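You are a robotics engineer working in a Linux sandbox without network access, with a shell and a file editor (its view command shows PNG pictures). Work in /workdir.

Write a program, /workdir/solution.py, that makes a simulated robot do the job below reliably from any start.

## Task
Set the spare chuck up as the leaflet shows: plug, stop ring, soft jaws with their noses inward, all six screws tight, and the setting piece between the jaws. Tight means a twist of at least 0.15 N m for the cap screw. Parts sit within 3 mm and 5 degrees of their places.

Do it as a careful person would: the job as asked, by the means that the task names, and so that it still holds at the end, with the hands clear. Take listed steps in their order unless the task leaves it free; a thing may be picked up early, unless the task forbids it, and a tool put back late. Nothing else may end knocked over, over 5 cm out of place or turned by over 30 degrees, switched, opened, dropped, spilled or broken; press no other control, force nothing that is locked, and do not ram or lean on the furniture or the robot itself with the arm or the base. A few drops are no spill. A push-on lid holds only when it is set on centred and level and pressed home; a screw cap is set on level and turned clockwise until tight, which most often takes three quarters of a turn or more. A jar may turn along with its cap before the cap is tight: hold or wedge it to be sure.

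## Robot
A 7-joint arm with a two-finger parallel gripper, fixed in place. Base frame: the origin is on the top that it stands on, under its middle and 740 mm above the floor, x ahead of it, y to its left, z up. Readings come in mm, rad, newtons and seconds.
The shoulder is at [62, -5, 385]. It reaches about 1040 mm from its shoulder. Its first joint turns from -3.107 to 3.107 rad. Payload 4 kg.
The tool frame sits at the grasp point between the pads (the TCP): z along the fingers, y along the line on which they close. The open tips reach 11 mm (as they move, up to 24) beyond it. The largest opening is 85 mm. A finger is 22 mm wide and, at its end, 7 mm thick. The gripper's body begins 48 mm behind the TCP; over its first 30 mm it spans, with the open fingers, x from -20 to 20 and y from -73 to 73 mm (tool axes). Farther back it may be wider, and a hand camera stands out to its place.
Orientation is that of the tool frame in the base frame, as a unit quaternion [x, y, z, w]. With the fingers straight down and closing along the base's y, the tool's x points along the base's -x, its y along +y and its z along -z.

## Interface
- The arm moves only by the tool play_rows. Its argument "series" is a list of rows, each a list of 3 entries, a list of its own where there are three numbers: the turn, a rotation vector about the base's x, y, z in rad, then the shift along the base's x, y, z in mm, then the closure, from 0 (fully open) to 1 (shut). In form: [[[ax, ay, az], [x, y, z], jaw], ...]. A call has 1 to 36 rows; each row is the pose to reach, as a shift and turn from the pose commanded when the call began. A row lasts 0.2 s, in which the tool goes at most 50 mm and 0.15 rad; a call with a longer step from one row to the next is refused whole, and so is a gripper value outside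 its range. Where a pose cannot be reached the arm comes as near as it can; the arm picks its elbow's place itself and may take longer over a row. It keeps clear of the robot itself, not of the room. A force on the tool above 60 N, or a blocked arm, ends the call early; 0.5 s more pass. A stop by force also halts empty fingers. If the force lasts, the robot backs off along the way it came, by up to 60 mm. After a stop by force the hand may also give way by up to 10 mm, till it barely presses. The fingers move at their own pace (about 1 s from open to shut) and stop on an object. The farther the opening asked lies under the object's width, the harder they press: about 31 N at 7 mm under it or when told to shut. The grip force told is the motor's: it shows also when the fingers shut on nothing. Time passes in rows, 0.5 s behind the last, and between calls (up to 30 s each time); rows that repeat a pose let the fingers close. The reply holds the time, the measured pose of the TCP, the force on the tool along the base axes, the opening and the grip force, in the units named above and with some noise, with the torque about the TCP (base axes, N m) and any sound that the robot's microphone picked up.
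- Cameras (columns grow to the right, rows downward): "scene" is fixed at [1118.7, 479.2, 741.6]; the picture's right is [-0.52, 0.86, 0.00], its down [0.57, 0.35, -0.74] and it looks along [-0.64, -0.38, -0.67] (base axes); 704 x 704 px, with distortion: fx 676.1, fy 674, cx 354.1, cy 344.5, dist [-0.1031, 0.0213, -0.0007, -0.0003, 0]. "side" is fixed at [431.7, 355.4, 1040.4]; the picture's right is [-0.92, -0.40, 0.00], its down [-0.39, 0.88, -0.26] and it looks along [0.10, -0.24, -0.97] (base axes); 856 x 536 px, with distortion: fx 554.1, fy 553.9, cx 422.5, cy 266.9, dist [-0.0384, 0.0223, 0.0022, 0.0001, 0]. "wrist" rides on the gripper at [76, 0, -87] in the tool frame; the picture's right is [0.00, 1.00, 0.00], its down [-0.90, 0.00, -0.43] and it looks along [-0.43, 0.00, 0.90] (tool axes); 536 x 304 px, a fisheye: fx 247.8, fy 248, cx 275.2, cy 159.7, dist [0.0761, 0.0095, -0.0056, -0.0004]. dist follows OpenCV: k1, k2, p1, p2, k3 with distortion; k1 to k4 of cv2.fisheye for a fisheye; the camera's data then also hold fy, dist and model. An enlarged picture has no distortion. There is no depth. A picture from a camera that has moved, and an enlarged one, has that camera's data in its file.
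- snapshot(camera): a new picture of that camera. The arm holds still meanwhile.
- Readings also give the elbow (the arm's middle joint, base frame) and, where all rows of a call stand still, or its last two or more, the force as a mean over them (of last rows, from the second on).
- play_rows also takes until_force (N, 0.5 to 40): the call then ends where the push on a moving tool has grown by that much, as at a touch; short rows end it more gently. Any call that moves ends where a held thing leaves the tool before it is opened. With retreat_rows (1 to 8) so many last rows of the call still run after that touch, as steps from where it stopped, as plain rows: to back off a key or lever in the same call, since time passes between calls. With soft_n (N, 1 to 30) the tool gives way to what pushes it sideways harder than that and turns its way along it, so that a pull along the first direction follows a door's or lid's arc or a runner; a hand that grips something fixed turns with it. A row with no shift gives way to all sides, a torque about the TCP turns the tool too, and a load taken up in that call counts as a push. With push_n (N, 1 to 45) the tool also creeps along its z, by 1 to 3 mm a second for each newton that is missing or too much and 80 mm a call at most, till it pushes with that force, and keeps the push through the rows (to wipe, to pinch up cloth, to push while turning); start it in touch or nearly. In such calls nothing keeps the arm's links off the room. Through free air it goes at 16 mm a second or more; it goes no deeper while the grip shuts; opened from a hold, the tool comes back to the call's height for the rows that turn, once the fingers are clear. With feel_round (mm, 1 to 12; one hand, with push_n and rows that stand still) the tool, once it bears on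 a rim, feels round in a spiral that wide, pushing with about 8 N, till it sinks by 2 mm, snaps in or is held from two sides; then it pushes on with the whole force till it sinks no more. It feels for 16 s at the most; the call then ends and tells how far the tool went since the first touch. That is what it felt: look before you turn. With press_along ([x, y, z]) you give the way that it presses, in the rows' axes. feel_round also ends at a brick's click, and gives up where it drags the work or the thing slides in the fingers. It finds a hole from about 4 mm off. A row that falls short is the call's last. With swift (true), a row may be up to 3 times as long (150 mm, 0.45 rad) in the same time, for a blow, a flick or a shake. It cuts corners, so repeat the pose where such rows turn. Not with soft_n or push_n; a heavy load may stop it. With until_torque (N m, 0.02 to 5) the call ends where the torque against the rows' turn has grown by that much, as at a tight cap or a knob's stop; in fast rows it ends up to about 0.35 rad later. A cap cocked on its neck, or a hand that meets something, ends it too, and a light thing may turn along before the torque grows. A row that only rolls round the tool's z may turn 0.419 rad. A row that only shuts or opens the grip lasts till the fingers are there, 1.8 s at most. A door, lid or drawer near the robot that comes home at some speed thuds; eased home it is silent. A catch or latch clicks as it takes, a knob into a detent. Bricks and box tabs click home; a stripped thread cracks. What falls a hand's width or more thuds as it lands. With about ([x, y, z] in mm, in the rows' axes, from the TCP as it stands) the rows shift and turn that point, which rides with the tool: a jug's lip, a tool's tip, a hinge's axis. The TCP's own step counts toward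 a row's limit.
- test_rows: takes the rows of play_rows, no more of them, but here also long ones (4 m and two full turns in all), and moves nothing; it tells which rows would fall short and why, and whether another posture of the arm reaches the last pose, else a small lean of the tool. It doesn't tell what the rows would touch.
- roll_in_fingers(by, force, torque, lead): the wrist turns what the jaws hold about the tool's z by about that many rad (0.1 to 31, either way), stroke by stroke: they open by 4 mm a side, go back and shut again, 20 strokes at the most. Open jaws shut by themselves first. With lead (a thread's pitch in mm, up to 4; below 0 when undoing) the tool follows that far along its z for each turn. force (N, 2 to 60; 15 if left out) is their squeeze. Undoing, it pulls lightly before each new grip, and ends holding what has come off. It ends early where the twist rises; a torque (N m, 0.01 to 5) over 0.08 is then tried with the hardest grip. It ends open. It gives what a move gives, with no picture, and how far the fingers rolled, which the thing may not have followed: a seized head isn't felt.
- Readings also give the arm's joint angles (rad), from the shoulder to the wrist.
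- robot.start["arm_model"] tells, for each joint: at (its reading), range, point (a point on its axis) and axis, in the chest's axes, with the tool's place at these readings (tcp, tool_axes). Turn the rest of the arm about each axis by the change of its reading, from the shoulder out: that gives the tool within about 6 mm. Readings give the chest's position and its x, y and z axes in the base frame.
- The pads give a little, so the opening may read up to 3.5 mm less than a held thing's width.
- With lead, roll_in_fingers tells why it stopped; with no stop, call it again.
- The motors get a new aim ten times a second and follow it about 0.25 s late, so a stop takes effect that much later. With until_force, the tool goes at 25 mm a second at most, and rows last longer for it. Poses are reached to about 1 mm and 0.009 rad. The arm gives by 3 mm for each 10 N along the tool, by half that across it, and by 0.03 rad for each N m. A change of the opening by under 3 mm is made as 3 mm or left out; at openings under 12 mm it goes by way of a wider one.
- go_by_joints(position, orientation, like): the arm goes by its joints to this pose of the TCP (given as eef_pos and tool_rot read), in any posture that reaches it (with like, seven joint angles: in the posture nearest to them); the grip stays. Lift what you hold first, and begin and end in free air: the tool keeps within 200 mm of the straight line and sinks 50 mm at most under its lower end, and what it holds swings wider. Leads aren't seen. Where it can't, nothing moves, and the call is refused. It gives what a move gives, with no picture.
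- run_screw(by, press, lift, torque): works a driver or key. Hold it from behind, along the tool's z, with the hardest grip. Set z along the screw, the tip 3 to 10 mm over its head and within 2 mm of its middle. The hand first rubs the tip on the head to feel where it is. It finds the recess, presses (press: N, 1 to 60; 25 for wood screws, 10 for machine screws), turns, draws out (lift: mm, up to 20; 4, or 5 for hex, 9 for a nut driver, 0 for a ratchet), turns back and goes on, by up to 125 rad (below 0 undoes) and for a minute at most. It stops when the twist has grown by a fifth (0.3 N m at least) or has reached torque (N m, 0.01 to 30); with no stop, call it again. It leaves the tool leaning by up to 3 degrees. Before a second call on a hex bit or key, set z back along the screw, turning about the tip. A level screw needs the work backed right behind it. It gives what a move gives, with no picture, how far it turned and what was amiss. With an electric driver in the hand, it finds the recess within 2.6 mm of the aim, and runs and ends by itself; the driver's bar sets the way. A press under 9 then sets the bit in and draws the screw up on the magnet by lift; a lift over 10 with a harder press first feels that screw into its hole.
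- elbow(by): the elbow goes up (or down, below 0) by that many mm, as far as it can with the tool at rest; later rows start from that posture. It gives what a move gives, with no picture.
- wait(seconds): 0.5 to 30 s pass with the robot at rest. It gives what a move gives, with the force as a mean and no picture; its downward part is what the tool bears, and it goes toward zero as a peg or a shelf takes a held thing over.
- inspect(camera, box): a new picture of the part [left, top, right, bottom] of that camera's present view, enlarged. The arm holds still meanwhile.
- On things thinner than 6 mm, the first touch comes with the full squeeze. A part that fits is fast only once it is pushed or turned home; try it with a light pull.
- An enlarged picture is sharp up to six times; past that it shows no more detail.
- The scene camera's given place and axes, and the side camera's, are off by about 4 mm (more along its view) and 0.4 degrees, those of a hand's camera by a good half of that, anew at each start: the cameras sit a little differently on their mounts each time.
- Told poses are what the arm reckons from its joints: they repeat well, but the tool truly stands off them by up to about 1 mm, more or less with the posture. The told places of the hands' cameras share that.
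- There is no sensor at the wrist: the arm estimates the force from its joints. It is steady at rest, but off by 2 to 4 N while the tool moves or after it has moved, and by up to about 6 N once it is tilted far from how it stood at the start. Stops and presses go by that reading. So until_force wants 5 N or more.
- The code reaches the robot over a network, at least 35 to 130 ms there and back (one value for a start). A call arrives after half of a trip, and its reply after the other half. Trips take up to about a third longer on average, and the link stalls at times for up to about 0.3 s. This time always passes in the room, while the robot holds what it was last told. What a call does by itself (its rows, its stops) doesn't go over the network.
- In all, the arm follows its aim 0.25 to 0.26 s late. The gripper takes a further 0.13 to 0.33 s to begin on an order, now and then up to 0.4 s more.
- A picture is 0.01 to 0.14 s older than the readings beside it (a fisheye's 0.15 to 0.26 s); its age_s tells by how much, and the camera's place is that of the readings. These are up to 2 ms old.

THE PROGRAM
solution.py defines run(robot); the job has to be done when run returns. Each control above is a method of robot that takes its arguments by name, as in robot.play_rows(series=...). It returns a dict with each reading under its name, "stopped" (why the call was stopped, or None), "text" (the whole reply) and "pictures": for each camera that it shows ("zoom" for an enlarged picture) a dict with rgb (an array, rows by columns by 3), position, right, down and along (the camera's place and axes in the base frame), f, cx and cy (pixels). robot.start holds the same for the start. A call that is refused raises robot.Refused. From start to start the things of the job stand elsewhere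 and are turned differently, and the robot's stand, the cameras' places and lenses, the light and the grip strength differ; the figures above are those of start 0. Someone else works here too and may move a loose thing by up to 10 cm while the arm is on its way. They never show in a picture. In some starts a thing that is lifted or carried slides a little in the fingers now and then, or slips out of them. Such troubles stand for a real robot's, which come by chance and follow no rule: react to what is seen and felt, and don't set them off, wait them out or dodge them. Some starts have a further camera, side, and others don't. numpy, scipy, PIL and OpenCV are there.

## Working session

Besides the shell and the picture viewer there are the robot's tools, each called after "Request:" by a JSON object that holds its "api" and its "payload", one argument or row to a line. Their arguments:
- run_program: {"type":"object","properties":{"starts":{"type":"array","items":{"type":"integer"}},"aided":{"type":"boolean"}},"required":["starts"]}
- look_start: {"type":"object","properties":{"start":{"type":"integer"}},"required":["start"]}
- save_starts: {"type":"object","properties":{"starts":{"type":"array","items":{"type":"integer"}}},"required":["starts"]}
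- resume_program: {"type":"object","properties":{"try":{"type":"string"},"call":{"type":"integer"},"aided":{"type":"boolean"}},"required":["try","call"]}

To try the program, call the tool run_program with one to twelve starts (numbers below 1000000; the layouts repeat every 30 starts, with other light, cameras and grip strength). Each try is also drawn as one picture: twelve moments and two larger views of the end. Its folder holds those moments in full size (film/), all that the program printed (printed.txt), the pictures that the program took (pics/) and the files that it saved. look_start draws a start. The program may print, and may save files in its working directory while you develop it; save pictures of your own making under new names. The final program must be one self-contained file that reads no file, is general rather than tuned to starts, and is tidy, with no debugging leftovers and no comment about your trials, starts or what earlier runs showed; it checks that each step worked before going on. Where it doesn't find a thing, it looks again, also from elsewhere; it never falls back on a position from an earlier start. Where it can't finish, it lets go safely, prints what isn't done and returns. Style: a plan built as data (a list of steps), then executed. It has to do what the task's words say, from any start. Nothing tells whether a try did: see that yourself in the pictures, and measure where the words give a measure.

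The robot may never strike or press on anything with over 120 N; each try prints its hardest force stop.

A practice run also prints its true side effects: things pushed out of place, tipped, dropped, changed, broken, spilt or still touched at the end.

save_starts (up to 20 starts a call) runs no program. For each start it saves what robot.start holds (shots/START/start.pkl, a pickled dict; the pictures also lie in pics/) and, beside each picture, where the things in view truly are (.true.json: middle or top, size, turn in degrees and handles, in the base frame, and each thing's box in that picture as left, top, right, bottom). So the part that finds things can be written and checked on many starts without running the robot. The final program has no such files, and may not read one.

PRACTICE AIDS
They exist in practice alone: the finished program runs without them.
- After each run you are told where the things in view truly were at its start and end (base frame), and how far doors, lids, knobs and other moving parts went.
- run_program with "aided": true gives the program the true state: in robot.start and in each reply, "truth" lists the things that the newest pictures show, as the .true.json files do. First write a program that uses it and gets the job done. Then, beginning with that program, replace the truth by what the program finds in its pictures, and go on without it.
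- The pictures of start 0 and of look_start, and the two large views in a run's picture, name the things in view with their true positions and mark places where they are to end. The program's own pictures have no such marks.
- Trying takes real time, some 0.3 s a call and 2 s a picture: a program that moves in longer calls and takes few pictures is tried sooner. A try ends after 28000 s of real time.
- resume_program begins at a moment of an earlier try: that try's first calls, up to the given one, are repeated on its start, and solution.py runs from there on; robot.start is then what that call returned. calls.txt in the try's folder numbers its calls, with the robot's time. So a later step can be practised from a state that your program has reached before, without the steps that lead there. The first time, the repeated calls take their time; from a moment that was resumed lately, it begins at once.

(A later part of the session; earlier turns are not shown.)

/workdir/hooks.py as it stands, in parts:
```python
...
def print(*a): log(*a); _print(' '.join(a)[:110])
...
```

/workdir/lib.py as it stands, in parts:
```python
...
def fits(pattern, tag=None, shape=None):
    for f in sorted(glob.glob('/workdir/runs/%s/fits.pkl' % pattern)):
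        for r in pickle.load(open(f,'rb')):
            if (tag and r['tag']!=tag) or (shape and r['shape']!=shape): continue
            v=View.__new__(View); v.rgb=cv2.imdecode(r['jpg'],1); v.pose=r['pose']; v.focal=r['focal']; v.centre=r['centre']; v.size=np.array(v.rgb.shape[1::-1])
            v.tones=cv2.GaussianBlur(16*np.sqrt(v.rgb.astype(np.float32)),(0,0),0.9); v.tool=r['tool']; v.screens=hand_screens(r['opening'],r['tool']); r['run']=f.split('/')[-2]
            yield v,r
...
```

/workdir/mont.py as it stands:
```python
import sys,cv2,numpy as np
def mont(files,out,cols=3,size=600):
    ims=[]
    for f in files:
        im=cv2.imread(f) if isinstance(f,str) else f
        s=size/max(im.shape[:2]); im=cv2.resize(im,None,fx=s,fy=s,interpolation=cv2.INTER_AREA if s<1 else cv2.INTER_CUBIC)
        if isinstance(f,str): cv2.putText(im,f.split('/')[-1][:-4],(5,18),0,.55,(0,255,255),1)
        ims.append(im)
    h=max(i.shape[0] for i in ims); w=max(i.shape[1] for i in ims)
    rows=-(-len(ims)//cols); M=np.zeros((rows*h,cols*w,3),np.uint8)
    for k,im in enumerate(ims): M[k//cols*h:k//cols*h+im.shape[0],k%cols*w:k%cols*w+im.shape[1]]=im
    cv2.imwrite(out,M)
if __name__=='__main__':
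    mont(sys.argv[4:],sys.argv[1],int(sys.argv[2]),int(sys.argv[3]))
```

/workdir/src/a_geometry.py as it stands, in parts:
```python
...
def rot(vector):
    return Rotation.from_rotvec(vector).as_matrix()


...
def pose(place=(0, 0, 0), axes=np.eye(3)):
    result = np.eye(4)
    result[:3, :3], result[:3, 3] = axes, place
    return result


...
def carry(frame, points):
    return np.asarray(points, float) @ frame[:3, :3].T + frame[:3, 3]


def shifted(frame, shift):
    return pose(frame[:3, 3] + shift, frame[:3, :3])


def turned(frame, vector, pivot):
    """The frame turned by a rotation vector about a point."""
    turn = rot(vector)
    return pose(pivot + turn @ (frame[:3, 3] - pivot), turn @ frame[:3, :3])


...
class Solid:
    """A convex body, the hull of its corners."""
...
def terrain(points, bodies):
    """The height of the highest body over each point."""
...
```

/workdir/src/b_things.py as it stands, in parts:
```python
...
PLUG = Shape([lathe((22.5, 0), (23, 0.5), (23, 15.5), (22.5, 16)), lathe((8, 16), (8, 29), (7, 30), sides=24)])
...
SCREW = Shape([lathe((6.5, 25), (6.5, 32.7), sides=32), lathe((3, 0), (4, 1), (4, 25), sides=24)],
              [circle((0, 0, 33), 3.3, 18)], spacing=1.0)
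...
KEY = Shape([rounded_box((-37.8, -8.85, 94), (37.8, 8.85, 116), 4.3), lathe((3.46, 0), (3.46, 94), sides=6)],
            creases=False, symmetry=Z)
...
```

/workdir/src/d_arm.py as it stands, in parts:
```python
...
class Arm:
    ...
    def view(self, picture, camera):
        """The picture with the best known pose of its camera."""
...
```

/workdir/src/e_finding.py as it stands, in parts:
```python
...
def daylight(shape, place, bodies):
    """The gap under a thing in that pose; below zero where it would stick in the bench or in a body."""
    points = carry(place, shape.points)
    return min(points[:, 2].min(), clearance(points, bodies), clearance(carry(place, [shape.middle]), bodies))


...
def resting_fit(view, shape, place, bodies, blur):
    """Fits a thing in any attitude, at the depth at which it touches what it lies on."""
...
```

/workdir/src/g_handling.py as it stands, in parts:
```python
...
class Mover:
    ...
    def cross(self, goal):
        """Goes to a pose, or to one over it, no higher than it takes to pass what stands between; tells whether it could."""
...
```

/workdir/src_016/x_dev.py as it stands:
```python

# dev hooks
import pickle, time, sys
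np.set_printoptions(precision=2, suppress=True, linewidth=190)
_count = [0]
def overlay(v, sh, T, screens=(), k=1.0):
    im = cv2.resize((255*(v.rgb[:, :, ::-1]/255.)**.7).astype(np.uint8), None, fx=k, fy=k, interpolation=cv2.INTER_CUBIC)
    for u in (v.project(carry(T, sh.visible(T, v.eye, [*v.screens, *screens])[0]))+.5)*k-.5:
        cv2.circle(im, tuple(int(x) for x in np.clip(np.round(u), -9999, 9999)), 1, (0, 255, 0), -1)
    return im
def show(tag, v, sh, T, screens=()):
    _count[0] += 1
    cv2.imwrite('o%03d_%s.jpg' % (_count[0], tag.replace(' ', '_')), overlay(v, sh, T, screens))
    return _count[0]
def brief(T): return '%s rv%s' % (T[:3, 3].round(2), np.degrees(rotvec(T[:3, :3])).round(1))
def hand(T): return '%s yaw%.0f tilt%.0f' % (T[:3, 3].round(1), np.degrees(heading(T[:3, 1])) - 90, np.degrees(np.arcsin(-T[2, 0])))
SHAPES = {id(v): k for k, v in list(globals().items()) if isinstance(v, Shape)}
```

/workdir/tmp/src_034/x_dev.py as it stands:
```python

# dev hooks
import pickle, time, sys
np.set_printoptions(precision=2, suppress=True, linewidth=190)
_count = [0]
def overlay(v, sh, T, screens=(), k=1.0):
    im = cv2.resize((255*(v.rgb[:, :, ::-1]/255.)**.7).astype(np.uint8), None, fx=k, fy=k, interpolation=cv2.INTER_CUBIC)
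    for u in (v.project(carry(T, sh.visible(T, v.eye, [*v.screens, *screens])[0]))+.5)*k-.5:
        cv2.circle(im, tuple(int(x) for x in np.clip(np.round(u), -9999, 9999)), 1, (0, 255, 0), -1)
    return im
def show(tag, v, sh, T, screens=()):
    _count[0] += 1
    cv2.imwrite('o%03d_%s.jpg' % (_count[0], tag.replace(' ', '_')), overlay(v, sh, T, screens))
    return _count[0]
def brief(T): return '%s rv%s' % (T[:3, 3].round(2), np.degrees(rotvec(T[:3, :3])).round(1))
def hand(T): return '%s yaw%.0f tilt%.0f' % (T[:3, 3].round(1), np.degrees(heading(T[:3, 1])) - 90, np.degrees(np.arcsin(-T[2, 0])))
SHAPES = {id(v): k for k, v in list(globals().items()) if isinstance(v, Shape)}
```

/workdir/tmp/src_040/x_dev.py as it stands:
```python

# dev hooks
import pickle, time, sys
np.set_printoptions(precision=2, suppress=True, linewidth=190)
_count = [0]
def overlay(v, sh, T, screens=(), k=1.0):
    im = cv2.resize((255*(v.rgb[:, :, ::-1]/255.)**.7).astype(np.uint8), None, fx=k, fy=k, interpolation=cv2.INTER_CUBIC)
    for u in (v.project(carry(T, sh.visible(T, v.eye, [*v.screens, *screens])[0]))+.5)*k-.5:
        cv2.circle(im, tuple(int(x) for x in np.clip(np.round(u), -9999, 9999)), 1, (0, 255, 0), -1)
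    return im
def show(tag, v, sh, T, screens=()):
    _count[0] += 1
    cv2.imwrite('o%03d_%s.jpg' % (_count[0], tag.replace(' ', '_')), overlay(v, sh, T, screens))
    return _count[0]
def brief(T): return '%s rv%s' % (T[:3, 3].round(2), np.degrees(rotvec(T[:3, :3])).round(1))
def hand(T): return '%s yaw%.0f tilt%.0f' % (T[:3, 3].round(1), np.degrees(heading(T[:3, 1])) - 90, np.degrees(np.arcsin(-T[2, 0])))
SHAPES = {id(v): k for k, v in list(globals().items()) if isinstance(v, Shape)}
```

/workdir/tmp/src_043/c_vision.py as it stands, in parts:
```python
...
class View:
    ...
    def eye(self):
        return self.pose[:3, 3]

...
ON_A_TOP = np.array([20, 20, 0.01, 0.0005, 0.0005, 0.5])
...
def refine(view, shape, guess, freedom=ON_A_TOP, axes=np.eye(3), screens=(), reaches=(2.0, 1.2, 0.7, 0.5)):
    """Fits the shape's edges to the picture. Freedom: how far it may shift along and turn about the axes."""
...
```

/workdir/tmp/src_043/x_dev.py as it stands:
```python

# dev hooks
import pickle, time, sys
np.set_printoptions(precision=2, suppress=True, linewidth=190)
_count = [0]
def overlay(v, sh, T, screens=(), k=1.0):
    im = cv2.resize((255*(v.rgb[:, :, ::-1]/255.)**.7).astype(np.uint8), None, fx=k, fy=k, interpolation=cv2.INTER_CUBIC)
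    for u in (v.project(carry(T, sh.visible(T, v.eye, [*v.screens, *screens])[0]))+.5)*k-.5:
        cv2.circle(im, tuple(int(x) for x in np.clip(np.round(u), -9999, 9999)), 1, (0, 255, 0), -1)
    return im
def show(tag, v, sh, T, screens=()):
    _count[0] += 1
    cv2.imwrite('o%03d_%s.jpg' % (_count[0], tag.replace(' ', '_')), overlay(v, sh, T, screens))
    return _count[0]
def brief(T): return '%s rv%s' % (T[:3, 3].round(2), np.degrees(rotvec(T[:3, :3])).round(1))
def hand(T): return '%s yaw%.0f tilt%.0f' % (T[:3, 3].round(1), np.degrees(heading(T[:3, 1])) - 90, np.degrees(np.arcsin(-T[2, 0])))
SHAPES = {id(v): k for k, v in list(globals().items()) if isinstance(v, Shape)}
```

```bash
cd /workdir && grep -v '^  *$' runs/045_start313/log.txt | cut -c1-150 | sed -n '151,260p' | grep -v 'level_fit\|peaks' | head -80; cd runs/045_start313; python3 /workdir/mont.py /workdir/tmp/m.png 4 330 o003* o010* o015* o030* o033* o039* o046* o049* o064* o067* o072* o084*
```

```text
  o086 leaning_fit KEY q0.46 at [393.38  92.3  132.79] rv[160.8 -76.4  -1.2] d[ 1.53  0.89 16.84] dr[-1.5  1.6  0.6] TOPPLED13<-TOPPLED13 0.50 cpu4.6
  o088 leaning_fit KEY q0.61 at [403.43  52.95 109.16] rv[-152.2  -13.1   -6.6] d[-19.78 -14.68  -0.26] dr[26.8 -6.9 18.1] TOPPLED13<-TOPPLED13 0.44 c
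  o090 leaning_fit KEY q0.32 at [442.16  86.95  15.43] rv[  98.2   -7.8 -150.5] d[-31.73  -1.81  31.92] dr[ 84.1  14.8 -24.8] TOPPLED10<-TOPPLED10 0.3
  plan TOPPLED13 w6 [404.3  62.5 108.1] yaw-95 tilt2 -> TOPPLED13 [739.  30. 116.] drop0 cpu15.1
    #330 t818.9 go_b [404.5  64.3 152.8] yaw-95 tilt2 e[ 0.1 -0.1 -0.3] F[-1.0, 0.6, -0.2] Mz0.02 w85.3 g0 q3,7[-0.   1.2]  
    #331 t820.7 play1 [404.6  64.3 152.8] yaw-95 tilt2 e[ 0.2 -0.1 -0.3] F[-1.0, 0.6, -0.3] Mz0.00 w16.0 g0 q3,7[-0.   1.2]  
  o091 examine KEY q0.31 at [410.66 100.01 122.31] rv[-179.4  -15.3   -0. ] d[ 2.32 -6.37  0.  ] dr[ 0.  -0.   1.5] 
  o093 leaning_fit KEY q0.45 at [411.04  70.98 113.42] rv[-163.1  -12.2   -0.2] d[4.09 7.72 0.06] dr[-11.    4.   -0.6] TOPPLED13<-TOPPLED13 1.49 cpu4
    #333 t831.1 go_b [409.9  70.8 166.5] yaw-90 tilt-25 e[-0.1 -0.6 -0.4] F[-1.1, -0.2, -0.4] Mz-0.17 w16.0 g0 q3,7[-0.   2.4]  
    #334 t833.1 play1 [410.7  71.1 166.7] yaw-90 tilt-25 e[ 0.7 -0.3 -0.2] F[-0.7, -1.3, -0.5] Mz0.04 w85.3 g0 q3,7[-0.   2.4]  
  o096 leaning_fit KEY q0.54 at [426.73  -2.55  16.75] rv[-28.5 118.8 124. ] d[ 0.45 -0.57 11.03] dr[  1.2 -17.7  -2.3] TOPPLED10<-TOPPLED10 0.73 cpu4
  o098 leaning_fit KEY q0.68 at [426.49  -2.3   25.34] rv[ -14.  -116.  -108.2] d[-14.01 -41.83 -35.11] dr[  38.  -108.1  117.3] TOPPLED10<-TOPPLED13 
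  o100 leaning_fit KEY q0.30 at [276.38  80.81  24.78] rv[69.5 70.8 69. ] d[ 6.21 -0.29 16.89] dr[-0.6  4.1 -4.8] TOPPLED10<-TOPPLED10 0.36 cpu4.8
    #339 t851.6 go_b [321.4 -81.5 266.8] yaw-90 tilt-25 e[-0.2 -1.3 -0.1] F[0.4, 0.2, -1.7] Mz0.24 w85.3 g0 q3,7[-0.   2.5]  
    #340 t852.5 play1 [321.7 -80.7 266.5] yaw-90 tilt-25 e[ 0.1 -0.5 -0.4] F[0.3, 0.2, -1.8] Mz0.19 w85.3 g0 q3,7[-0.   2.5]  
  o101 search KEY q0.30 at [319.13 -57.57   6.  ] rv[   0.     0.  -179.5] d[ 0.01 -6.98  0.  ] dr[ 0.  -0.   0.1] 
  o104 leaning_fit KEY q0.55 at [428.97  -5.59  13.1 ] rv[  -2.4 -107.2 -118.8] d[-1.2  -5.68 13.89] dr[ 1.4 15.1  2.4] TOPPLED10<-TOPPLED10 0.77 cpu4
  o106 leaning_fit KEY q0.49 at [275.53  61.59  71.66] rv[71.7 97.  57.9] d[  2.2  -15.97  43.15] dr[-11.2  23.8   4.7] TOPPLED10<-TOPPLED10 0.38 cpu4
  o108 leaning_fit KEY q0.52 at [428.99  -5.55  13.2 ] rv[  -2.  -107.7 -118.6] d[-7.27 -7.82 13.57] dr[ 3.  14.6 17. ] TOPPLED10<-TOPPLED10 0.38 cpu4
  plan TOPPLED10 w76 [373.9  78.4  41.7] yaw-168 tilt7 -> TOPPLED10 [766.  82.   4.] drop0 cpu2.0
    #346 t880.1 go_b [378.3  84.3  85.3] yaw-168 tilt7 e[ 0.1 -1.  -0.6] F[-0.1, 0.6, 0.8] Mz0.15 w85.3 g0 q3,7[ 0.  -0.4]  
    #347 t881.0 play1 [378.3  85.4  85.4] yaw-168 tilt7 e[ 0.1  0.1 -0.5] F[-0.5, 1.4, 0.2] Mz0.24 w85.3 g0 q3,7[ 0.  -0.4]  
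  o109 examine KEY q0.32 at [379.6   82.98  47.52] rv[ 66.9 -67.3 -70.9] d[-4.31 14.76  0.  ] dr[  0.   -0.  167.7] 
  o111 leaning_fit KEY q0.26 at [314.82  96.1   56.11] rv[124.7   1.9 115. ] d[43.64 19.39  2.04] dr[ 88.8 -12.6 -32.7] TOPPLED10<-TOPPLED10 1.49 cpu4
    #349 t888.7 go_b [386.2  74.3 169.1] yaw-180 tilt-10 e[ 0.3 -0.2  0.1] F[0.2, 0.6, -2.1] Mz0.19 w85.3 g0 q3,7[ 0.  -0.4]  
    #350 t889.5 play1 [386.2  74.6 169. ] yaw-180 tilt-10 e[0.3 0.1 0. ] F[-0.3, 0.6, -1.4] Mz0.10 w85.3 g0 q3,7[ 0.  -0.4]  
  o114 leaning_fit KEY q0.23 at [397.99 110.69 118.22] rv[172.3  15.1   9.8] d[-14.56  49.91  54.26] dr[ -15.8  119.1 -129.3] TOPPLED13<-TOPPLED10 0.6
  o116 leaning_fit KEY q0.55 at [273.64  78.19  18.86] rv[71.8 73.7 66.5] d[ 3.48 -2.5   7.25] dr[-1.5  7.8 -5. ] TOPPLED10<-TOPPLED10 0.42 cpu4.5
  o118 leaning_fit KEY q0.50 at [425.31  -2.57  14.83] rv[ -24.3 -100.4 -108.9] d[-28.2  -46.33 -36.49] dr[  34.5 -121.1  110.7] TOPPLED10<-TOPPLED13 
    #355 t911.5 go_b [347.2 -81.5 227.1] yaw-270 tilt-25 e[ 0.  -0.1  0.2] F[-1.1, 3.5, -0.1] Mz0.32 w85.3 g0 q3,7[ 0.  -2.3]  
    #356 t912.3 play1 [347.2 -81.4 226.9] yaw90 tilt-25 e[ 0. -0. -0.] F[-1.1, 3.5, -0.1] Mz0.32 w85.3 g0 q3,7[ 0.  -2.3]  
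  o119 search KEY q0.23 at [319.68 -53.1    6.  ] rv[  -0.    -0.  -145.1] d[ 0.56 -2.51 -0.  ] dr[-0.   0.  34.6] 
  o122 leaning_fit KEY q0.36 at [216.55  36.14  41.99] rv[ 89.  -32.6  61.7] d[ -3.08  39.37 -14.75] dr[-47.5 -85.7 -63.6] TOPPLED10<-TOPPLED13 0.17 c
    #360 t920.3 go_b [204.1 -95.2 226.6] yaw30 tilt-25 e[ 0.1 -0.6 -0.3] F[1.2, 1.8, 1.7] Mz0.14 w85.3 g0 q3,7[ 0.1 -2.8]  
    #361 t921.1 play1 [204.3 -95.1 226.5] yaw30 tilt-25 e[ 0.3 -0.5 -0.4] F[1.1, 1.8, 1.6] Mz0.13 w85.3 g0 q3,7[ 0.1 -2.8]  
  o125 leaning_fit KEY q0.42 at [199.22 -77.54 152.57] rv[-145.6   74.7  -15.1] d[-48.86 -29.91  90.96] dr[ 54.  -98.1   9.6] TOPPLED13<-TOPPLED10 0.2
    #364 t929.5 go_b [361.8 146.7 246.8] yaw60 tilt-25 e[ 0.2  0.9 -0.1] F[0.3, 1.3, 0.0] Mz0.16 w85.3 g0 q3,7[ 0.  -2.8]  
    #365 t930.3 play1 [361.9 146.2 246.7] yaw60 tilt-25 e[ 0.3  0.4 -0.2] F[0.4, 1.0, -0.4] Mz0.23 w85.3 g0 q3,7[ 0.  -2.8]  
  o128 leaning_fit KEY q0.60 at [425.41  -2.65  28.94] rv[  -8.3 -122.6 -108.5] d[-0.58 -0.46 16.28] dr[-11.3  14.2  -3.3] TOPPLED10<-TOPPLED10 0.76 c
  o130 leaning_fit KEY q0.49 at [401.68  40.67 103.68] rv[-17.9 164.3  51.4] d[-19.05  19.81  49.57] dr[-58.4 -12.1   6.6] TOPPLED13<-TOPPLED10 0.39 c
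  o132 leaning_fit KEY q0.35 at [278.03  88.85  57.63] rv[81.4 87.1 52.3] d[-41.55  -7.83 -22.39] dr[-51.9 -52.2  74.4] TOPPLED10<-TOPPLED13 0.30 cpu4
    #370 t949.0 go_b [532.7 -83.9 236.6] yaw60 tilt-25 e[ 0.4 -0.3 -0.3] F[-0.5, 4.0, 0.5] Mz0.31 w85.3 g0 q3,7[-0.  -2.3]  
    #371 t949.8 play1 [532.5 -83.4 236.6] yaw60 tilt-25 e[ 0.2  0.2 -0.3] F[-0.5, 3.9, 0.5] Mz0.32 w85.3 g0 q3,7[-0.  -2.3]  
  o135 leaning_fit KEY q0.42 at [ 691.11 -182.58   59.14] rv[ 131.6  -12.8 -113.2] d[-1.84 41.08 13.35] dr[ 77.2 -24.4  19.9] TOPPLED10<-TOPPLED10 0.1
    #374 t959.6 go_b [191.6 145.1 226.8] yaw60 tilt-25 e[ 0.  -0.2 -0.1] F[0.5, 1.6, -0.4] Mz0.15 w85.3 g0 q3,7[ 0.6 -2.8]  
    #375 t960.4 play1 [191.9 145.  226.8] yaw60 tilt-25 e[ 0.3 -0.3 -0.1] F[0.5, 1.6, -0.4] Mz0.15 w85.3 g0 q3,7[ 0.6 -2.8]  
  o138 leaning_fit KEY q0.93 at [424.91  -2.55  19.71] rv[   8.8 -128.8 -117. ] d[ 45.33 -41.75 -43.8 ] dr[  18.  -119.3  132.8] TOPPLED10<-TOPPLED13 
  plan TOPPLED10 w22 [386.   99.2  27.9] yaw8 tilt-0 -> TOPPLED10 [753. -63.  20.] drop1 cpu4.3
    #378 t986.1 go_b [385.5 103.5  72. ] yaw8 tilt0 e[ 0.1  0.  -0.7] F[-1.3, 0.8, 0.6] Mz0.14 w85.3 g0 q3,7[0.  2.5]  
    #379 t987.7 play1 [385.6 103.5  72. ] yaw8 tilt0 e[ 0.2  0.  -0.7] F[-1.7, 1.0, 1.3] Mz0.13 w29.9 g0 q3,7[0.  2.5]  
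  o139 examine KEY q0.50 at [430.77  -1.09  11.23] rv[  13.9 -116.7 -123. ] d[ 0.35  1.59 -0.  ] dr[-0.   0.   5.5] 
  o141 leaning_fit KEY q0.94 at [425.43  -3.06  19.75] rv[   8.3 -128.5 -117. ] d[ 0.5  -0.49  0.2 ] dr[ 0.1  0.4 -0. ] TOPPLED10<-TOPPLED10 1.93 cpu0
  plan TOPPLED10 w22 [386.7  99.7  28.3] yaw8 tilt5 -> TOPPLED10 [766.  82.   4.] drop0 cpu0.6
    #381 t990.8 play1 [385.6 103.5  72. ] yaw8 tilt0 e[ 0.2  0.  -0.7] F[-1.5, 1.0, 1.3] Mz0.12 w36.0 g0 q3,7[0.  2.5]  
    #382 t991.8 play2 [382.1 105.1  72.3] yaw8 tilt5 e[ 0.4 -0.4 -0.4] F[-0.3, 2.9, 0.7] Mz0.06 w36.0 g0 q3,7[0.2 2.4]  
    #383 t994.4 play10 [387.3 100.   28. ] yaw8 tilt5 e[ 0.6  0.3 -0.3] F[1.1, 1.9, 2.1] Mz0.12 w36.0 g0 q3,7[0.2 2.4]  
    #384 t996.0 play1 [387.2  99.6  27.9] yaw8 tilt5 e[ 0.5 -0.1 -0.4] F[0.8, 1.7, 2.1] Mz0.11 w22.4 g34 q3,7[0.2 2.4]  
    #385 t997.2 play3 [386.7  99.6  68.7] yaw8 tilt5 e[-0.  -0.1  0.4] F[-1.7, 2.1, -1.7] Mz0.18 w22.4 g35 q3,7[0.2 2.4]  
    #386 t999.0 play3 [386.   99.8 155.7] yaw8 tilt5 e[-0.7  0.1  0. ] F[0.1, 0.7, -2.0] Mz0.03 w22.4 g35 q3,7[0.  2.5]  
    #387 t1008.6 go_b [522.2  96.1 154.6] yaw-207 tilt6 e[ 0.3  0.1 -0.3] F[0.2, 1.3, 0.1] Mz0.13 w22.4 g35 q3,7[ 0.  -0.6]  
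    #388 t1010.9 go_b [662.8 107.5  78.6] yaw-208 tilt6 e[-0.5 -0.2 -0.3] F[-0.1, 1.6, 0.4] Mz0.33 w22.4 g35 q3,7[ 0.  -0.6]  
    #389 t1013.0 go_b [738.6 -22.6  78.7] yaw-208 tilt6 e[ 0.3 -0.4 -0.2] F[-0.5, 0.5, -1.4] Mz0.23 w22.4 g35 q3,7[ 0.  -0.4]  
    #390 t1014.2 play3 [738.2 -22.5  39.5] yaw-208 tilt6 e[-0.1 -0.3 -0.4] F[0.1, -0.3, -0.7] Mz0.12 w22.4 g34 q3,7[ 0.  -0.4]  
  o142 check_hold KEY q0.92 at [764.22  81.81  16.76] rv[ 86.1 -20.3 -22.5] d[-1.66  0.41  0.48] dr[ 0.7 -1.  -0.2] 
    #392 t1016.1 play4 [739.6 -21.9  31.2] yaw-208 tilt6 e[ 0.6  0.2 -0.2] F[0.3, -0.3, 1.5] Mz0.24 w22.4 g34 q3,7[ 0.  -0.4]  
    #393 t1017.3 play3 [740.6 -22.2  27.6] yaw-208 tilt5 e[ 1.6 -0.1  2.7] F[-1.2, 0.1, 5.7] Mz0.06 w22.4 g35 q3,7[ 0.  -0.4]  
    #394 t1018.9 play1 [740.6 -22.2  27.5] yaw-208 tilt5 e[ 1.6 -0.1  2.6] F[-0.5, 0.0, 1.7] Mz0.07 w29.2 g0 q3,7[ 0.  -0.4]  
    #395 t1020.1 play3 [739.3 -22.1  70.2] yaw-208 tilt5 e[0.3 0.  0.3] F[0.0, -0.5, 0.1] Mz0.12 w29.2 g0 q3,7[ 0.  -0.4]  
  plan TOPPLED10 w76 [716.6 -13.3  20. ] yaw63 tilt38 -> KEY_IN_STAND [319. -51.   6.] drop0 cpu0.4
    #396 t1021.6 play1 [738.8 -22.1  94. ] yaw-208 tilt5 e[-0.2  0.  -0.7] F[0.0, 0.7, 0.0] Mz0.03 w29.2 g0 q3,7[ 0.  -0.4]  
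    #397 t1024.8 go_b [704.6 -37.8  95.5] yaw63 tilt38 e[0.8 0.  0.1] F[-1.5, 0.8, 0.3] Mz0.11 w29.2 g0 q3,7[-0.  -1.1]  
    #398 t1026.0 play3 [703.5 -38.5  54.4] yaw63 tilt38 e[-0.3 -0.7 -1. ] F[-0.9, -0.4, 0.9] Mz0.03 w29.2 g0 q3,7[-0. -1.]  
```

View /workdir/tmp/m.png

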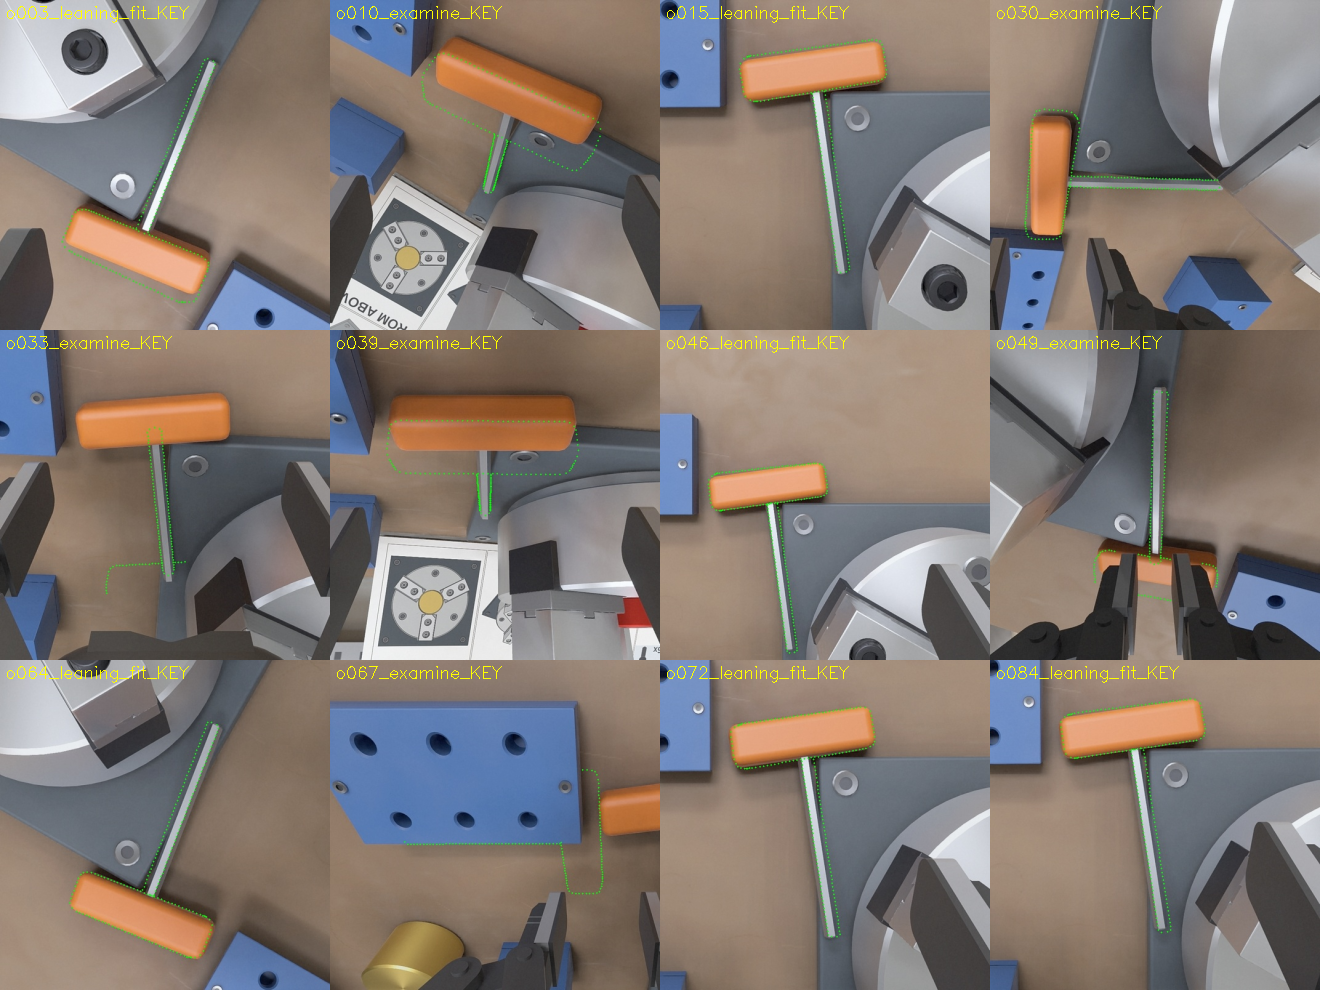

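```bash
cd /workdir && cat > tmp/k1.py <<'E'
exec(open('/workdir/lib.py').read())
import time
TRUE = pose((425.1,-2.8,19.7), rot(np.radians([8.5,-128.6,-117])))
recs=[(v,r) for v,r in fits('045_start313','leaning_fit','KEY')][:60]
def err(p):
    return min(np.linalg.norm(carry(p@s, KEY.corners[::7])-carry(TRUE,KEY.corners[::7]),axis=1).max() for s in (np.eye(4),KEY.half_turn))
for i,(v,r) in enumerate(recs):
    bodies=[Solid(c) for c in r['bodies']]
    e=err(r['fit'][0])
    t=refine(v,KEY,TRUE,np.array([20,20,20,.5,.5,.5]),screens=bodies)
    if e>30 and t.quality<.7: continue
    f=refine(v,KEY,r['fit'][0],np.array([20,20,20,.5,.5,.5]),screens=bodies,reaches=(4,4,2,2,1.2,.7,.5))
    print(i,r['n'],'was q%.2f e%.1f | true q%.2f e%.1f day%.1f| free q%.2f e%.1f'%(r['fit'][1],e,t.quality,err(t.pose),daylight(KEY,t.pose,bodies),f.quality,err(f.pose)), 'guess e%.0f'%err(r['guess']), r['stance'])
E
python3 tmp/k1.py; sed -n '/^class Shape/,$p' src/a_geometry.py
```

```text
5 254 was q0.60 e25.6 | true q0.56 e4.1 day-3.6| free q0.69 e14.0 guess e16 TOPPLED10
8 259 was q0.13 e135.5 | true q0.76 e42.8 day-25.6| free q0.27 e135.3 guess e141 TOPPLED13
9 263 was q0.43 e51.4 | true q0.93 e1.5 day-0.1| free q0.49 e48.4 guess e16 TOPPLED10
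10 264 was q0.46 e19.1 | true q0.76 e13.5 day-11.0| free q0.52 e21.7 guess e135 TOPPLED13
11 265 was q0.30 e177.4 | true q0.92 e1.6 day-0.1| free q0.31 e177.3 guess e110 TOPPLED10
12 268 was q0.37 e141.6 | true q0.92 e1.8 day0.7| free q0.39 e145.9 guess e19 TOPPLED10
13 271 was q0.49 e130.8 | true q0.93 e1.4 day0.6| free q0.56 e120.3 guess e16 TOPPLED10
14 276 was q0.00 e192.6 | true q0.75 e3.6 day0.0| free q0.15 e192.1 guess e131 TOPPLED10
15 281 was q0.36 e17.6 | true q0.91 e2.0 day0.7| free q0.61 e19.6 guess e18 TOPPLED10
16 285 was q0.51 e15.9 | true q0.60 e3.6 day-2.5| free q0.61 e16.6 guess e16 TOPPLED10
17 286 was q0.68 e26.0 | true q0.68 e3.7 day-2.7| free q0.67 e17.9 guess e137 TOPPLED13
19 291 was q0.51 e28.4 | true q0.71 e27.9 day-11.1| free q0.42 e9.4 guess e16 TOPPLED10
20 295 was q0.51 e20.0 | true q0.97 e1.6 day-0.2| free q0.63 e14.3 guess e16 TOPPLED10
22 297 was q0.50 e152.5 | true q0.93 e1.7 day-0.2| free q0.58 e129.7 guess e110 TOPPLED10
23 302 was q0.37 e175.3 | true q0.84 e3.8 day-1.7| free q0.34 e173.7 guess e152 TOPPLED13
24 306 was q0.54 e17.3 | true q0.86 e1.6 day0.0| free q0.59 e11.8 guess e17 TOPPLED10
27 315 was q0.58 e20.7 | true q0.73 e3.7 day-2.6| free q0.57 e18.3 guess e17 TOPPLED10
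28 316 was q0.39 e133.2 | true q0.75 e13.0 day-10.8| free q0.37 e136.8 guess e134 TOPPLED13
29 317 was q0.50 e106.7 | true q0.72 e10.3 day-8.7| free q0.44 e105.9 guess e111 TOPPLED10
30 318 was q0.44 e30.9 | true q0.74 e4.5 day-3.4| free q0.55 e9.3 guess e22 TOPPLED10
31 322 was q0.00 e127.8 | true q0.92 e3.1 day0.7| free q0.17 e119.3 guess e107 TOPPLED10
32 326 was q0.57 e19.5 | true q0.79 e13.6 day-11.7| free q0.62 e13.2 guess e17 TOPPLED10
33 327 was q0.46 e148.6 | true q0.80 e15.4 day-13.3| free q0.49 e139.6 guess e135 TOPPLED13
34 328 was q0.61 e107.2 | true q0.80 e15.6 day-13.4| free q0.69 e77.8 guess e137 TOPPLED13
35 329 was q0.32 e127.6 | true q0.73 e13.4 day-11.6| free q0.39 e119.9 guess e112 TOPPLED10
36 332 was q0.45 e120.0 | true q0.85 e23.0 day-8.1| free q0.48 e113.2 guess e107 TOPPLED13
37 336 was q0.54 e21.4 | true q0.61 e4.0 day-2.2| free q0.66 e12.8 guess e16 TOPPLED10
38 337 was q0.68 e24.8 | true q0.74 e13.1 day-11.1| free q0.76 e11.9 guess e139 TOPPLED13
40 343 was q0.55 e28.4 | true q0.78 e12.5 day-4.7| free q0.48 e7.4 guess e17 TOPPLED10
42 345 was q0.52 e27.5 | true q0.73 e13.1 day-5.0| free q0.48 e7.2 guess e23 TOPPLED10
44 352 was q0.23 e152.4 | true q0.96 e3.9 day0.1| free q0.28 e150.7 guess e17 TOPPLED10
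46 354 was q0.50 e38.8 | true q0.72 e3.6 day-3.2| free q0.74 e44.3 guess e144 TOPPLED13
49 367 was q0.60 e18.5 | true q0.82 e1.4 day0.5| free q0.68 e9.6 guess e17 TOPPLED10
50 368 was q0.49 e96.8 | true q0.81 e1.4 day0.4| free q0.61 e57.5 guess e21 TOPPLED10
53 377 was q0.93 e0.4 | true q0.94 e3.1 day-1.9| free q0.94 e3.1 guess e147 TOPPLED13
54 380 was q0.94 e0.5 | true q0.94 e0.5 day0.1| free q0.94 e0.6 guess e0 TOPPLED10
class Shape:
    """What a thing looks like: convex bodies, and marks such as the rims of holes on faces that look up or down.

    Half a turn about the axis `symmetry` leaves its look as it was.
    """

    def __init__(self, bodies, marks=(), under=(), spacing=2.0, creases=True, outlined=None, symmetry=0 * Z):
        self.solids = [Solid(body) for body in bodies]
        rows = [solid.edges(spacing) for solid in self.solids[:outlined]]
        plain = sum(len(row) for row in rows)
        for normal, group in ((Z, marks), (-Z, under)):
            rows += [np.hstack([p, t, np.tile(normal, (len(p), 2))]) for p, t in group]
        self.points, self.tangents, self.first, self.second = np.hsplit(np.vstack(rows), 4)
        self.drawn = creases & ((self.first * self.second).sum(axis=1) < 0.8)
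        self.drawn[plain:] = True
        self.corners = np.vstack([solid.corners for solid in self.solids])
        self.middle = (self.corners.min(axis=0) + self.corners.max(axis=0)) / 2
        self.radius = np.linalg.norm(self.corners - self.middle, axis=1).max()
        self.round = np.ptp((self.corners @ circle((0, 0, 0), 1)[0].T).max(axis=0)) < 0.5
        self.half_turn = turned(pose(), np.pi * symmetry, self.middle)

    def bodies(self, place):
        return [solid.at(place) for solid in self.solids]

    def visible(self, place, eye, screens=()):
        """The edge points and tangents that show from the eye; screens are bodies that may be in the way."""
        own_eye = carry(inverse(place), eye)
        sight = own_eye - self.points
        first, second = (self.first * sight).sum(axis=1) > 0, (self.second * sight).sum(axis=1) > 0
        shown = (first != second) | (self.drawn & first)
        points, tangents = self.points[shown], self.tangents[shown]
        free = unhidden(carry(place, points), eye, [*self.bodies(place), *screens])
        return points[free], tangents[free]
```

```bash
cd /workdir && sed -n '1,/^class Shape/p' src/a_geometry.py | sed -n '1,40p;120,230p'
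```

```text
"""Sets up the spare chuck: plug, stop ring, soft jaws, six tight screws and the setting piece.

Lengths are in mm and angles in rad. A pose is a 4 x 4 matrix, in the base frame unless it says otherwise.
"""
import contextlib
import functools
import itertools
from collections import namedtuple

import cv2
import numpy as np
from scipy.optimize import least_squares
from scipy.spatial import ConvexHull
from scipy.spatial.transform import Rotation

X, Y, Z = np.eye(3)
DEG = np.pi / 180


class Trouble(Exception):
    """A step did not work."""


class Slip(Trouble):
    """The fingers lost what they held."""


class NotFound(Trouble):
    """The whole bench was searched in vain."""


SETBACKS = (Trouble, ArithmeticError, ValueError)  # a fit that runs astray is one too


# ---------------------------------------------------------------- geometry

def rot(vector):
    return Rotation.from_rotvec(vector).as_matrix()


    return np.array([(x, y, z) for x, y in outline for z in heights], float)


def lathe(*profile, sides=40):
    """The corners of a turned body with this profile of (radius, height)."""
    return np.array([r * towards(2 * np.pi * k / sides) + z * Z for r, z in profile for k in range(sides)])


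def circle(centre, radius, count=24):
    """Points and tangents round a level circle."""
    spokes = np.array([towards(2 * np.pi * k / count) for k in range(count)])
    return np.asarray(centre, float) + radius * spokes, np.cross(Z, spokes)


def line(start, end, spacing=2.0):
    """Points and tangents along a straight edge."""
    start, end = np.asarray(start, float), np.asarray(end, float)
    count = max(1, int(np.linalg.norm(end - start) / spacing))
    shares = (np.arange(count)[:, None] + 0.5) / count
    return start + shares * (end - start), np.tile(unit(end - start), (count, 1))


def sweep(start, end, axis, spacing):
    """Points along the curve that the hand follows over the bench as the joints turn evenly; the arm turns about the axis."""
    first, last = (start - axis) * (1, 1, 0), (end - axis) * (1, 1, 0)
    count = max(1, int(np.linalg.norm(last - first) / spacing))
    shares = (np.arange(count) + 0.5) / count
    radii = (1 - shares) * np.linalg.norm(first) + shares * np.linalg.norm(last)
    angles = heading(first) + shares * wrap(heading(last) - heading(first))
    return axis * (1, 1, 0) + radii[:, None] * np.c_[np.cos(angles), np.sin(angles), np.zeros(count)]


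class Solid:
    """A convex body, the hull of its corners."""

    def __init__(self, corners, planes=None):
        self.corners = np.asarray(corners, float)
        self.planes = np.unique(ConvexHull(self.corners).equations.round(4), axis=0) if planes is None else planes
        self.low, self.high = self.corners.min(axis=0), self.corners.max(axis=0)

    def at(self, frame):
        return Solid(carry(frame, self.corners), self.planes @ inverse(frame))

    def clearance(self, points):
        """A lower bound for each point's distance from the body, below zero inside it."""
        return (points @ self.planes[:, :3].T + self.planes[:, 3]).max(axis=-1)

    def height(self, points):
        """How high the body reaches over each point; 0 where it does not stand."""
        roof = self.planes[self.planes[:, 2] > 0.01]
        top = (-(points[:, :2] @ roof[:, :2].T + roof[:, 3]) / roof[:, 2]).min(axis=1)
        return np.where(self.clearance(np.c_[points[:, :2], top]) < 0.05, top, 0)

    def hides(self, points, eye):
        """Which of the points lie behind the body, as seen from the eye."""
        heights = points @ self.planes[:, :3].T + self.planes[:, 3] + 0.15
        slopes = (eye - points) @ self.planes[:, :3].T
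        crossing = -heights / np.where(np.abs(slopes) < 1e-9, 1e-9, slopes)
        enters = np.where(slopes < 0, crossing, 0).max(axis=1)
        leaves = np.where(slopes >= 0, crossing, 1).min(axis=1)
        return np.maximum(enters, 0) < leaves

    def edges(self, spacing):
        """Points along the edges, their tangents and the normals of the two faces that meet there."""
        hull, found = ConvexHull(self.corners), []
        for face, neighbours in enumerate(hull.neighbors):
            for corner, other in enumerate(neighbours):
                normals = hull.equations[[face, other], :3]
                if face < other and normals[0] @ normals[1] < 0.9999:
                    points, tangents = line(*hull.points[np.delete(hull.simplices[face], corner)], spacing)
                    found.append(np.hstack([points, tangents, np.tile(normals.ravel(), (len(points), 1))]))
        return np.vstack(found)


def unhidden(points, eye, screens):
    """Which of the points can be seen from the eye past all the screens."""
    free = np.ones(len(points), bool)
    low, high = points.min(axis=0, initial=np.inf).clip(max=eye), points.max(axis=0, initial=-np.inf).clip(min=eye)
    for screen in screens:
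        if (screen.low < high).all() and (screen.high > low).all():
            free[free] = ~screen.hides(points[free], eye)
    return free


def clearances(points, bodies, enough):
    """Each point's distance from the bodies, up to what is enough."""
    found, low, high = np.full(len(points), float(enough)), points.min(axis=0) - enough, points.max(axis=0) + enough
    for body in bodies:
        if (body.low < high).all() and (body.high > low).all():
            near = ((points > body.low - enough) & (points < body.high + enough)).all(axis=1)
            found[near] = np.minimum(found[near], body.clearance(points[near]))
    return found


def clearance(points, bodies, enough=20.0):
    return clearances(points, bodies, enough).min()


def terrain(points, bodies):
    """The height of the highest body over each point."""
    flat = points.reshape(-1, 3)
    heights = np.zeros(len(flat))
    for body in bodies:
        over = ((flat[:, :2] > body.low[:2]) & (flat[:, :2] < body.high[:2])).all(axis=1)
        heights[over] = np.maximum(heights[over], body.height(flat[over]))
    return heights.reshape(points.shape[:-1])


class Shape:
```

```bash
cd /workdir && cat > tmp/k2.py <<'E'
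exec(open('/workdir/lib.py').read())
import time
from scipy.optimize import linprog
TRUE = pose((425.1,-2.8,19.7), rot(np.radians([8.5,-128.6,-117])))
def err(p):
    return min(np.linalg.norm(carry(p@s, KEY.corners[::7])-carry(TRUE,KEY.corners[::7]),axis=1).max() for s in (np.eye(4),KEY.half_turn))

def settled(shape, place, bodies):
    for _ in range(3):
        points, centre = carry(place, shape.points), carry(place, shape.corners.mean(axis=0))
        depths = terrain(points, bodies) - points[:, 2]
        depths = np.where(depths < 22, depths, -points[:, 2])
        levers = np.c_[np.ones(len(points)), np.cross(points - centre, Z)[:, :2]]
        lift, *turn = linprog([1, 0, 0], -levers, -depths, bounds=[(None, None), (-0.25, 0.25), (-0.25, 0.25)]).x
        place = shifted(turned(place, np.array([*turn, 0]), centre), lift * Z)
    return place

def settled_fit(view, shape, place, bodies, blur):
    for reaches in ((2*blur, 2*blur, blur), (2*blur, blur), (2.0, 1.2, 0.7, 0.5)):
        before = carry(place, shape.corners.mean(axis=0))
        place = settled(shape, place, bodies)
        after = carry(place, shape.corners.mean(axis=0))
        ray = before - view.eye
        place = shifted(place, ray * (after - before)[2] / ray[2] * (1, 1, 0))
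        fit = refine(view, shape, place, ON_A_TOP, screens=bodies, reaches=reaches)
        place = fit.pose
    return fit
if __name__=='__main__':
  print(KEY.corners.mean(axis=0), SCREW.corners.mean(axis=0), PLUG.corners.mean(axis=0))
  recs=[(v,r) for v,r in fits('045_start313','leaning_fit','KEY')][:55]
  for i,(v,r) in enumerate(recs):
    bodies=[Solid(c) for c in r['bodies']]
    e=err(r['fit'][0]); g=err(r['guess'])
    if e>60 and g>60: continue
    t=time.process_time()
    a=settled_fit(v,KEY,r['guess'],bodies,2.0); b=settled_fit(v,KEY,r['fit'][0],bodies,2.0)
    a2,b2=(resting_fit(v,KEY,x.pose,bodies,1.0) for x in (a,b))
    print(i,r['n'],'was q%.2f e%.0f guess e%.0f| from guess q%.2f e%.1f -> q%.2f e%.1f | from fit q%.2f e%.1f -> q%.2f e%.1f cpu %.1f'%(r['fit'][1],e,g,a.quality,err(a.pose),a2.quality,err(a2.pose),b.quality,err(b.pose),b2.quality,err(b2.pose),time.process_time()-t))
E
python3 tmp/k2.py
```

```text
[-0.    0.   94.76] [-0.   -0.   18.16] [-0.    0.   13.28]
0 242 was q0.57 e38 guess e17| from guess q0.78 e2.4 -> q0.57 e11.3 | from fit q0.25 e5.7 -> q0.00 e16.3 cpu 0.3
2 244 was q0.42 e85 guess e21| from guess q0.25 e63.3 -> q0.30 e71.4 | from fit q0.12 e16.9 -> q0.08 e65.9 cpu 0.3
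4 249 was q0.43 e209 guess e38| from guess q0.39 e38.0 -> q0.45 e33.5 | from fit q0.23 e208.0 -> q0.42 e208.4 cpu 0.3
5 254 was q0.60 e26 guess e16| from guess q0.64 e2.3 -> q0.65 e25.6 | from fit q0.64 e2.3 -> q0.65 e27.2 cpu 0.3
6 255 was q0.35 e41 guess e138| from guess q0.13 e187.6 -> q0.13 e186.0 | from fit q0.44 e8.4 -> q0.58 e8.4 cpu 0.3
9 263 was q0.43 e51 guess e16| from guess q0.65 e2.7 -> q0.64 e24.7 | from fit q0.24 e5.7 -> q0.32 e33.0 cpu 0.3
10 264 was q0.46 e19 guess e135| from guess q0.07 e183.8 -> q0.00 e184.3 | from fit q0.51 e9.9 -> q0.58 e7.9 cpu 0.3
12 268 was q0.37 e142 guess e19| from guess q0.78 e4.2 -> q0.94 e2.0 | from fit q0.26 e141.9 -> q0.26 e142.1 cpu 0.3
13 271 was q0.49 e131 guess e16| from guess q0.85 e2.0 -> q0.94 e3.8 | from fit q0.32 e142.5 -> q0.52 e128.9 cpu 0.3
15 281 was q0.36 e18 guess e18| from guess q0.28 e30.3 -> q0.31 e27.7 | from fit q0.38 e4.7 -> q0.83 e1.9 cpu 0.3
16 285 was q0.51 e16 guess e16| from guess q0.49 e2.7 -> q0.51 e11.7 | from fit q0.48 e2.4 -> q0.64 e26.2 cpu 0.3
17 286 was q0.68 e26 guess e137| from guess q0.09 e188.0 -> q0.10 e188.7 | from fit q0.70 e2.5 -> q0.54 e14.6 cpu 0.3
19 291 was q0.51 e28 guess e16| from guess q0.33 e3.4 -> q0.31 e28.3 | from fit q0.30 e10.3 -> q0.56 e18.5 cpu 0.3
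20 295 was q0.51 e20 guess e16| from guess q0.65 e2.7 -> q0.62 e25.7 | from fit q0.64 e2.8 -> q0.61 e25.4 cpu 0.3
21 296 was q0.32 e31 guess e137| from guess q0.12 e186.2 -> q0.14 e187.2 | from fit q0.53 e9.6 -> q0.58 e7.5 cpu 0.3
24 306 was q0.54 e17 guess e17| from guess q0.81 e3.1 -> q0.84 e1.4 | from fit q0.83 e2.8 -> q0.84 e1.5 cpu 0.3
27 315 was q0.58 e21 guess e17| from guess q0.53 e3.7 -> q0.00 e8.6 | from fit q0.88 e3.0 -> q0.88 e3.2 cpu 0.3
30 318 was q0.44 e31 guess e22| from guess q0.24 e15.8 -> q0.28 e39.3 | from fit q0.44 e8.0 -> q0.53 e6.3 cpu 0.3
32 326 was q0.57 e19 guess e17| from guess q0.87 e2.1 -> q0.87 e2.0 | from fit q0.87 e2.1 -> q0.87 e2.1 cpu 0.3
37 336 was q0.54 e21 guess e16| from guess q0.64 e2.4 -> q0.62 e26.9 | from fit q0.63 e2.4 -> q0.62 e27.0 cpu 0.3
38 337 was q0.68 e25 guess e139| from guess q0.10 e188.0 -> q0.16 e188.3 | from fit q0.73 e2.1 -> q0.65 e26.3 cpu 0.3
40 343 was q0.55 e28 guess e17| from guess q0.51 e4.3 -> q0.00 e22.4 | from fit q0.21 e5.9 -> q0.43 e7.1 cpu 0.3
42 345 was q0.52 e28 guess e23| from guess q0.22 e17.9 -> q0.23 e17.2 | from fit q0.20 e6.1 -> q0.44 e8.6 cpu 0.3
44 352 was q0.23 e152 guess e17| from guess q0.79 e2.4 -> q0.00 e25.2 | from fit q0.22 e141.2 -> q0.24 e148.0 cpu 0.3
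46 354 was q0.50 e39 guess e144| from guess q0.07 e203.7 -> q0.08 e185.9 | from fit q0.76 e2.7 -> q0.00 e27.7 cpu 0.3
49 367 was q0.60 e18 guess e17| from guess q0.64 e2.7 -> q0.59 e19.0 | from fit q0.82 e2.9 -> q0.69 e3.3 cpu 0.3
50 368 was q0.49 e97 guess e21| from guess q0.15 e65.8 -> q0.15 e73.6 | from fit q0.54 e4.7 -> q0.67 e17.0 cpu 0.3
53 377 was q0.93 e0 guess e147| from guess q0.13 e91.3 -> q0.14 e99.2 | from fit q0.90 e2.8 -> q0.93 e0.6 cpu 0.3
54 380 was q0.94 e0 guess e0| from guess q0.91 e2.3 -> q0.94 e0.5 | from fit q0.91 e2.3 -> q0.95 e0.5 cpu 0.3
```

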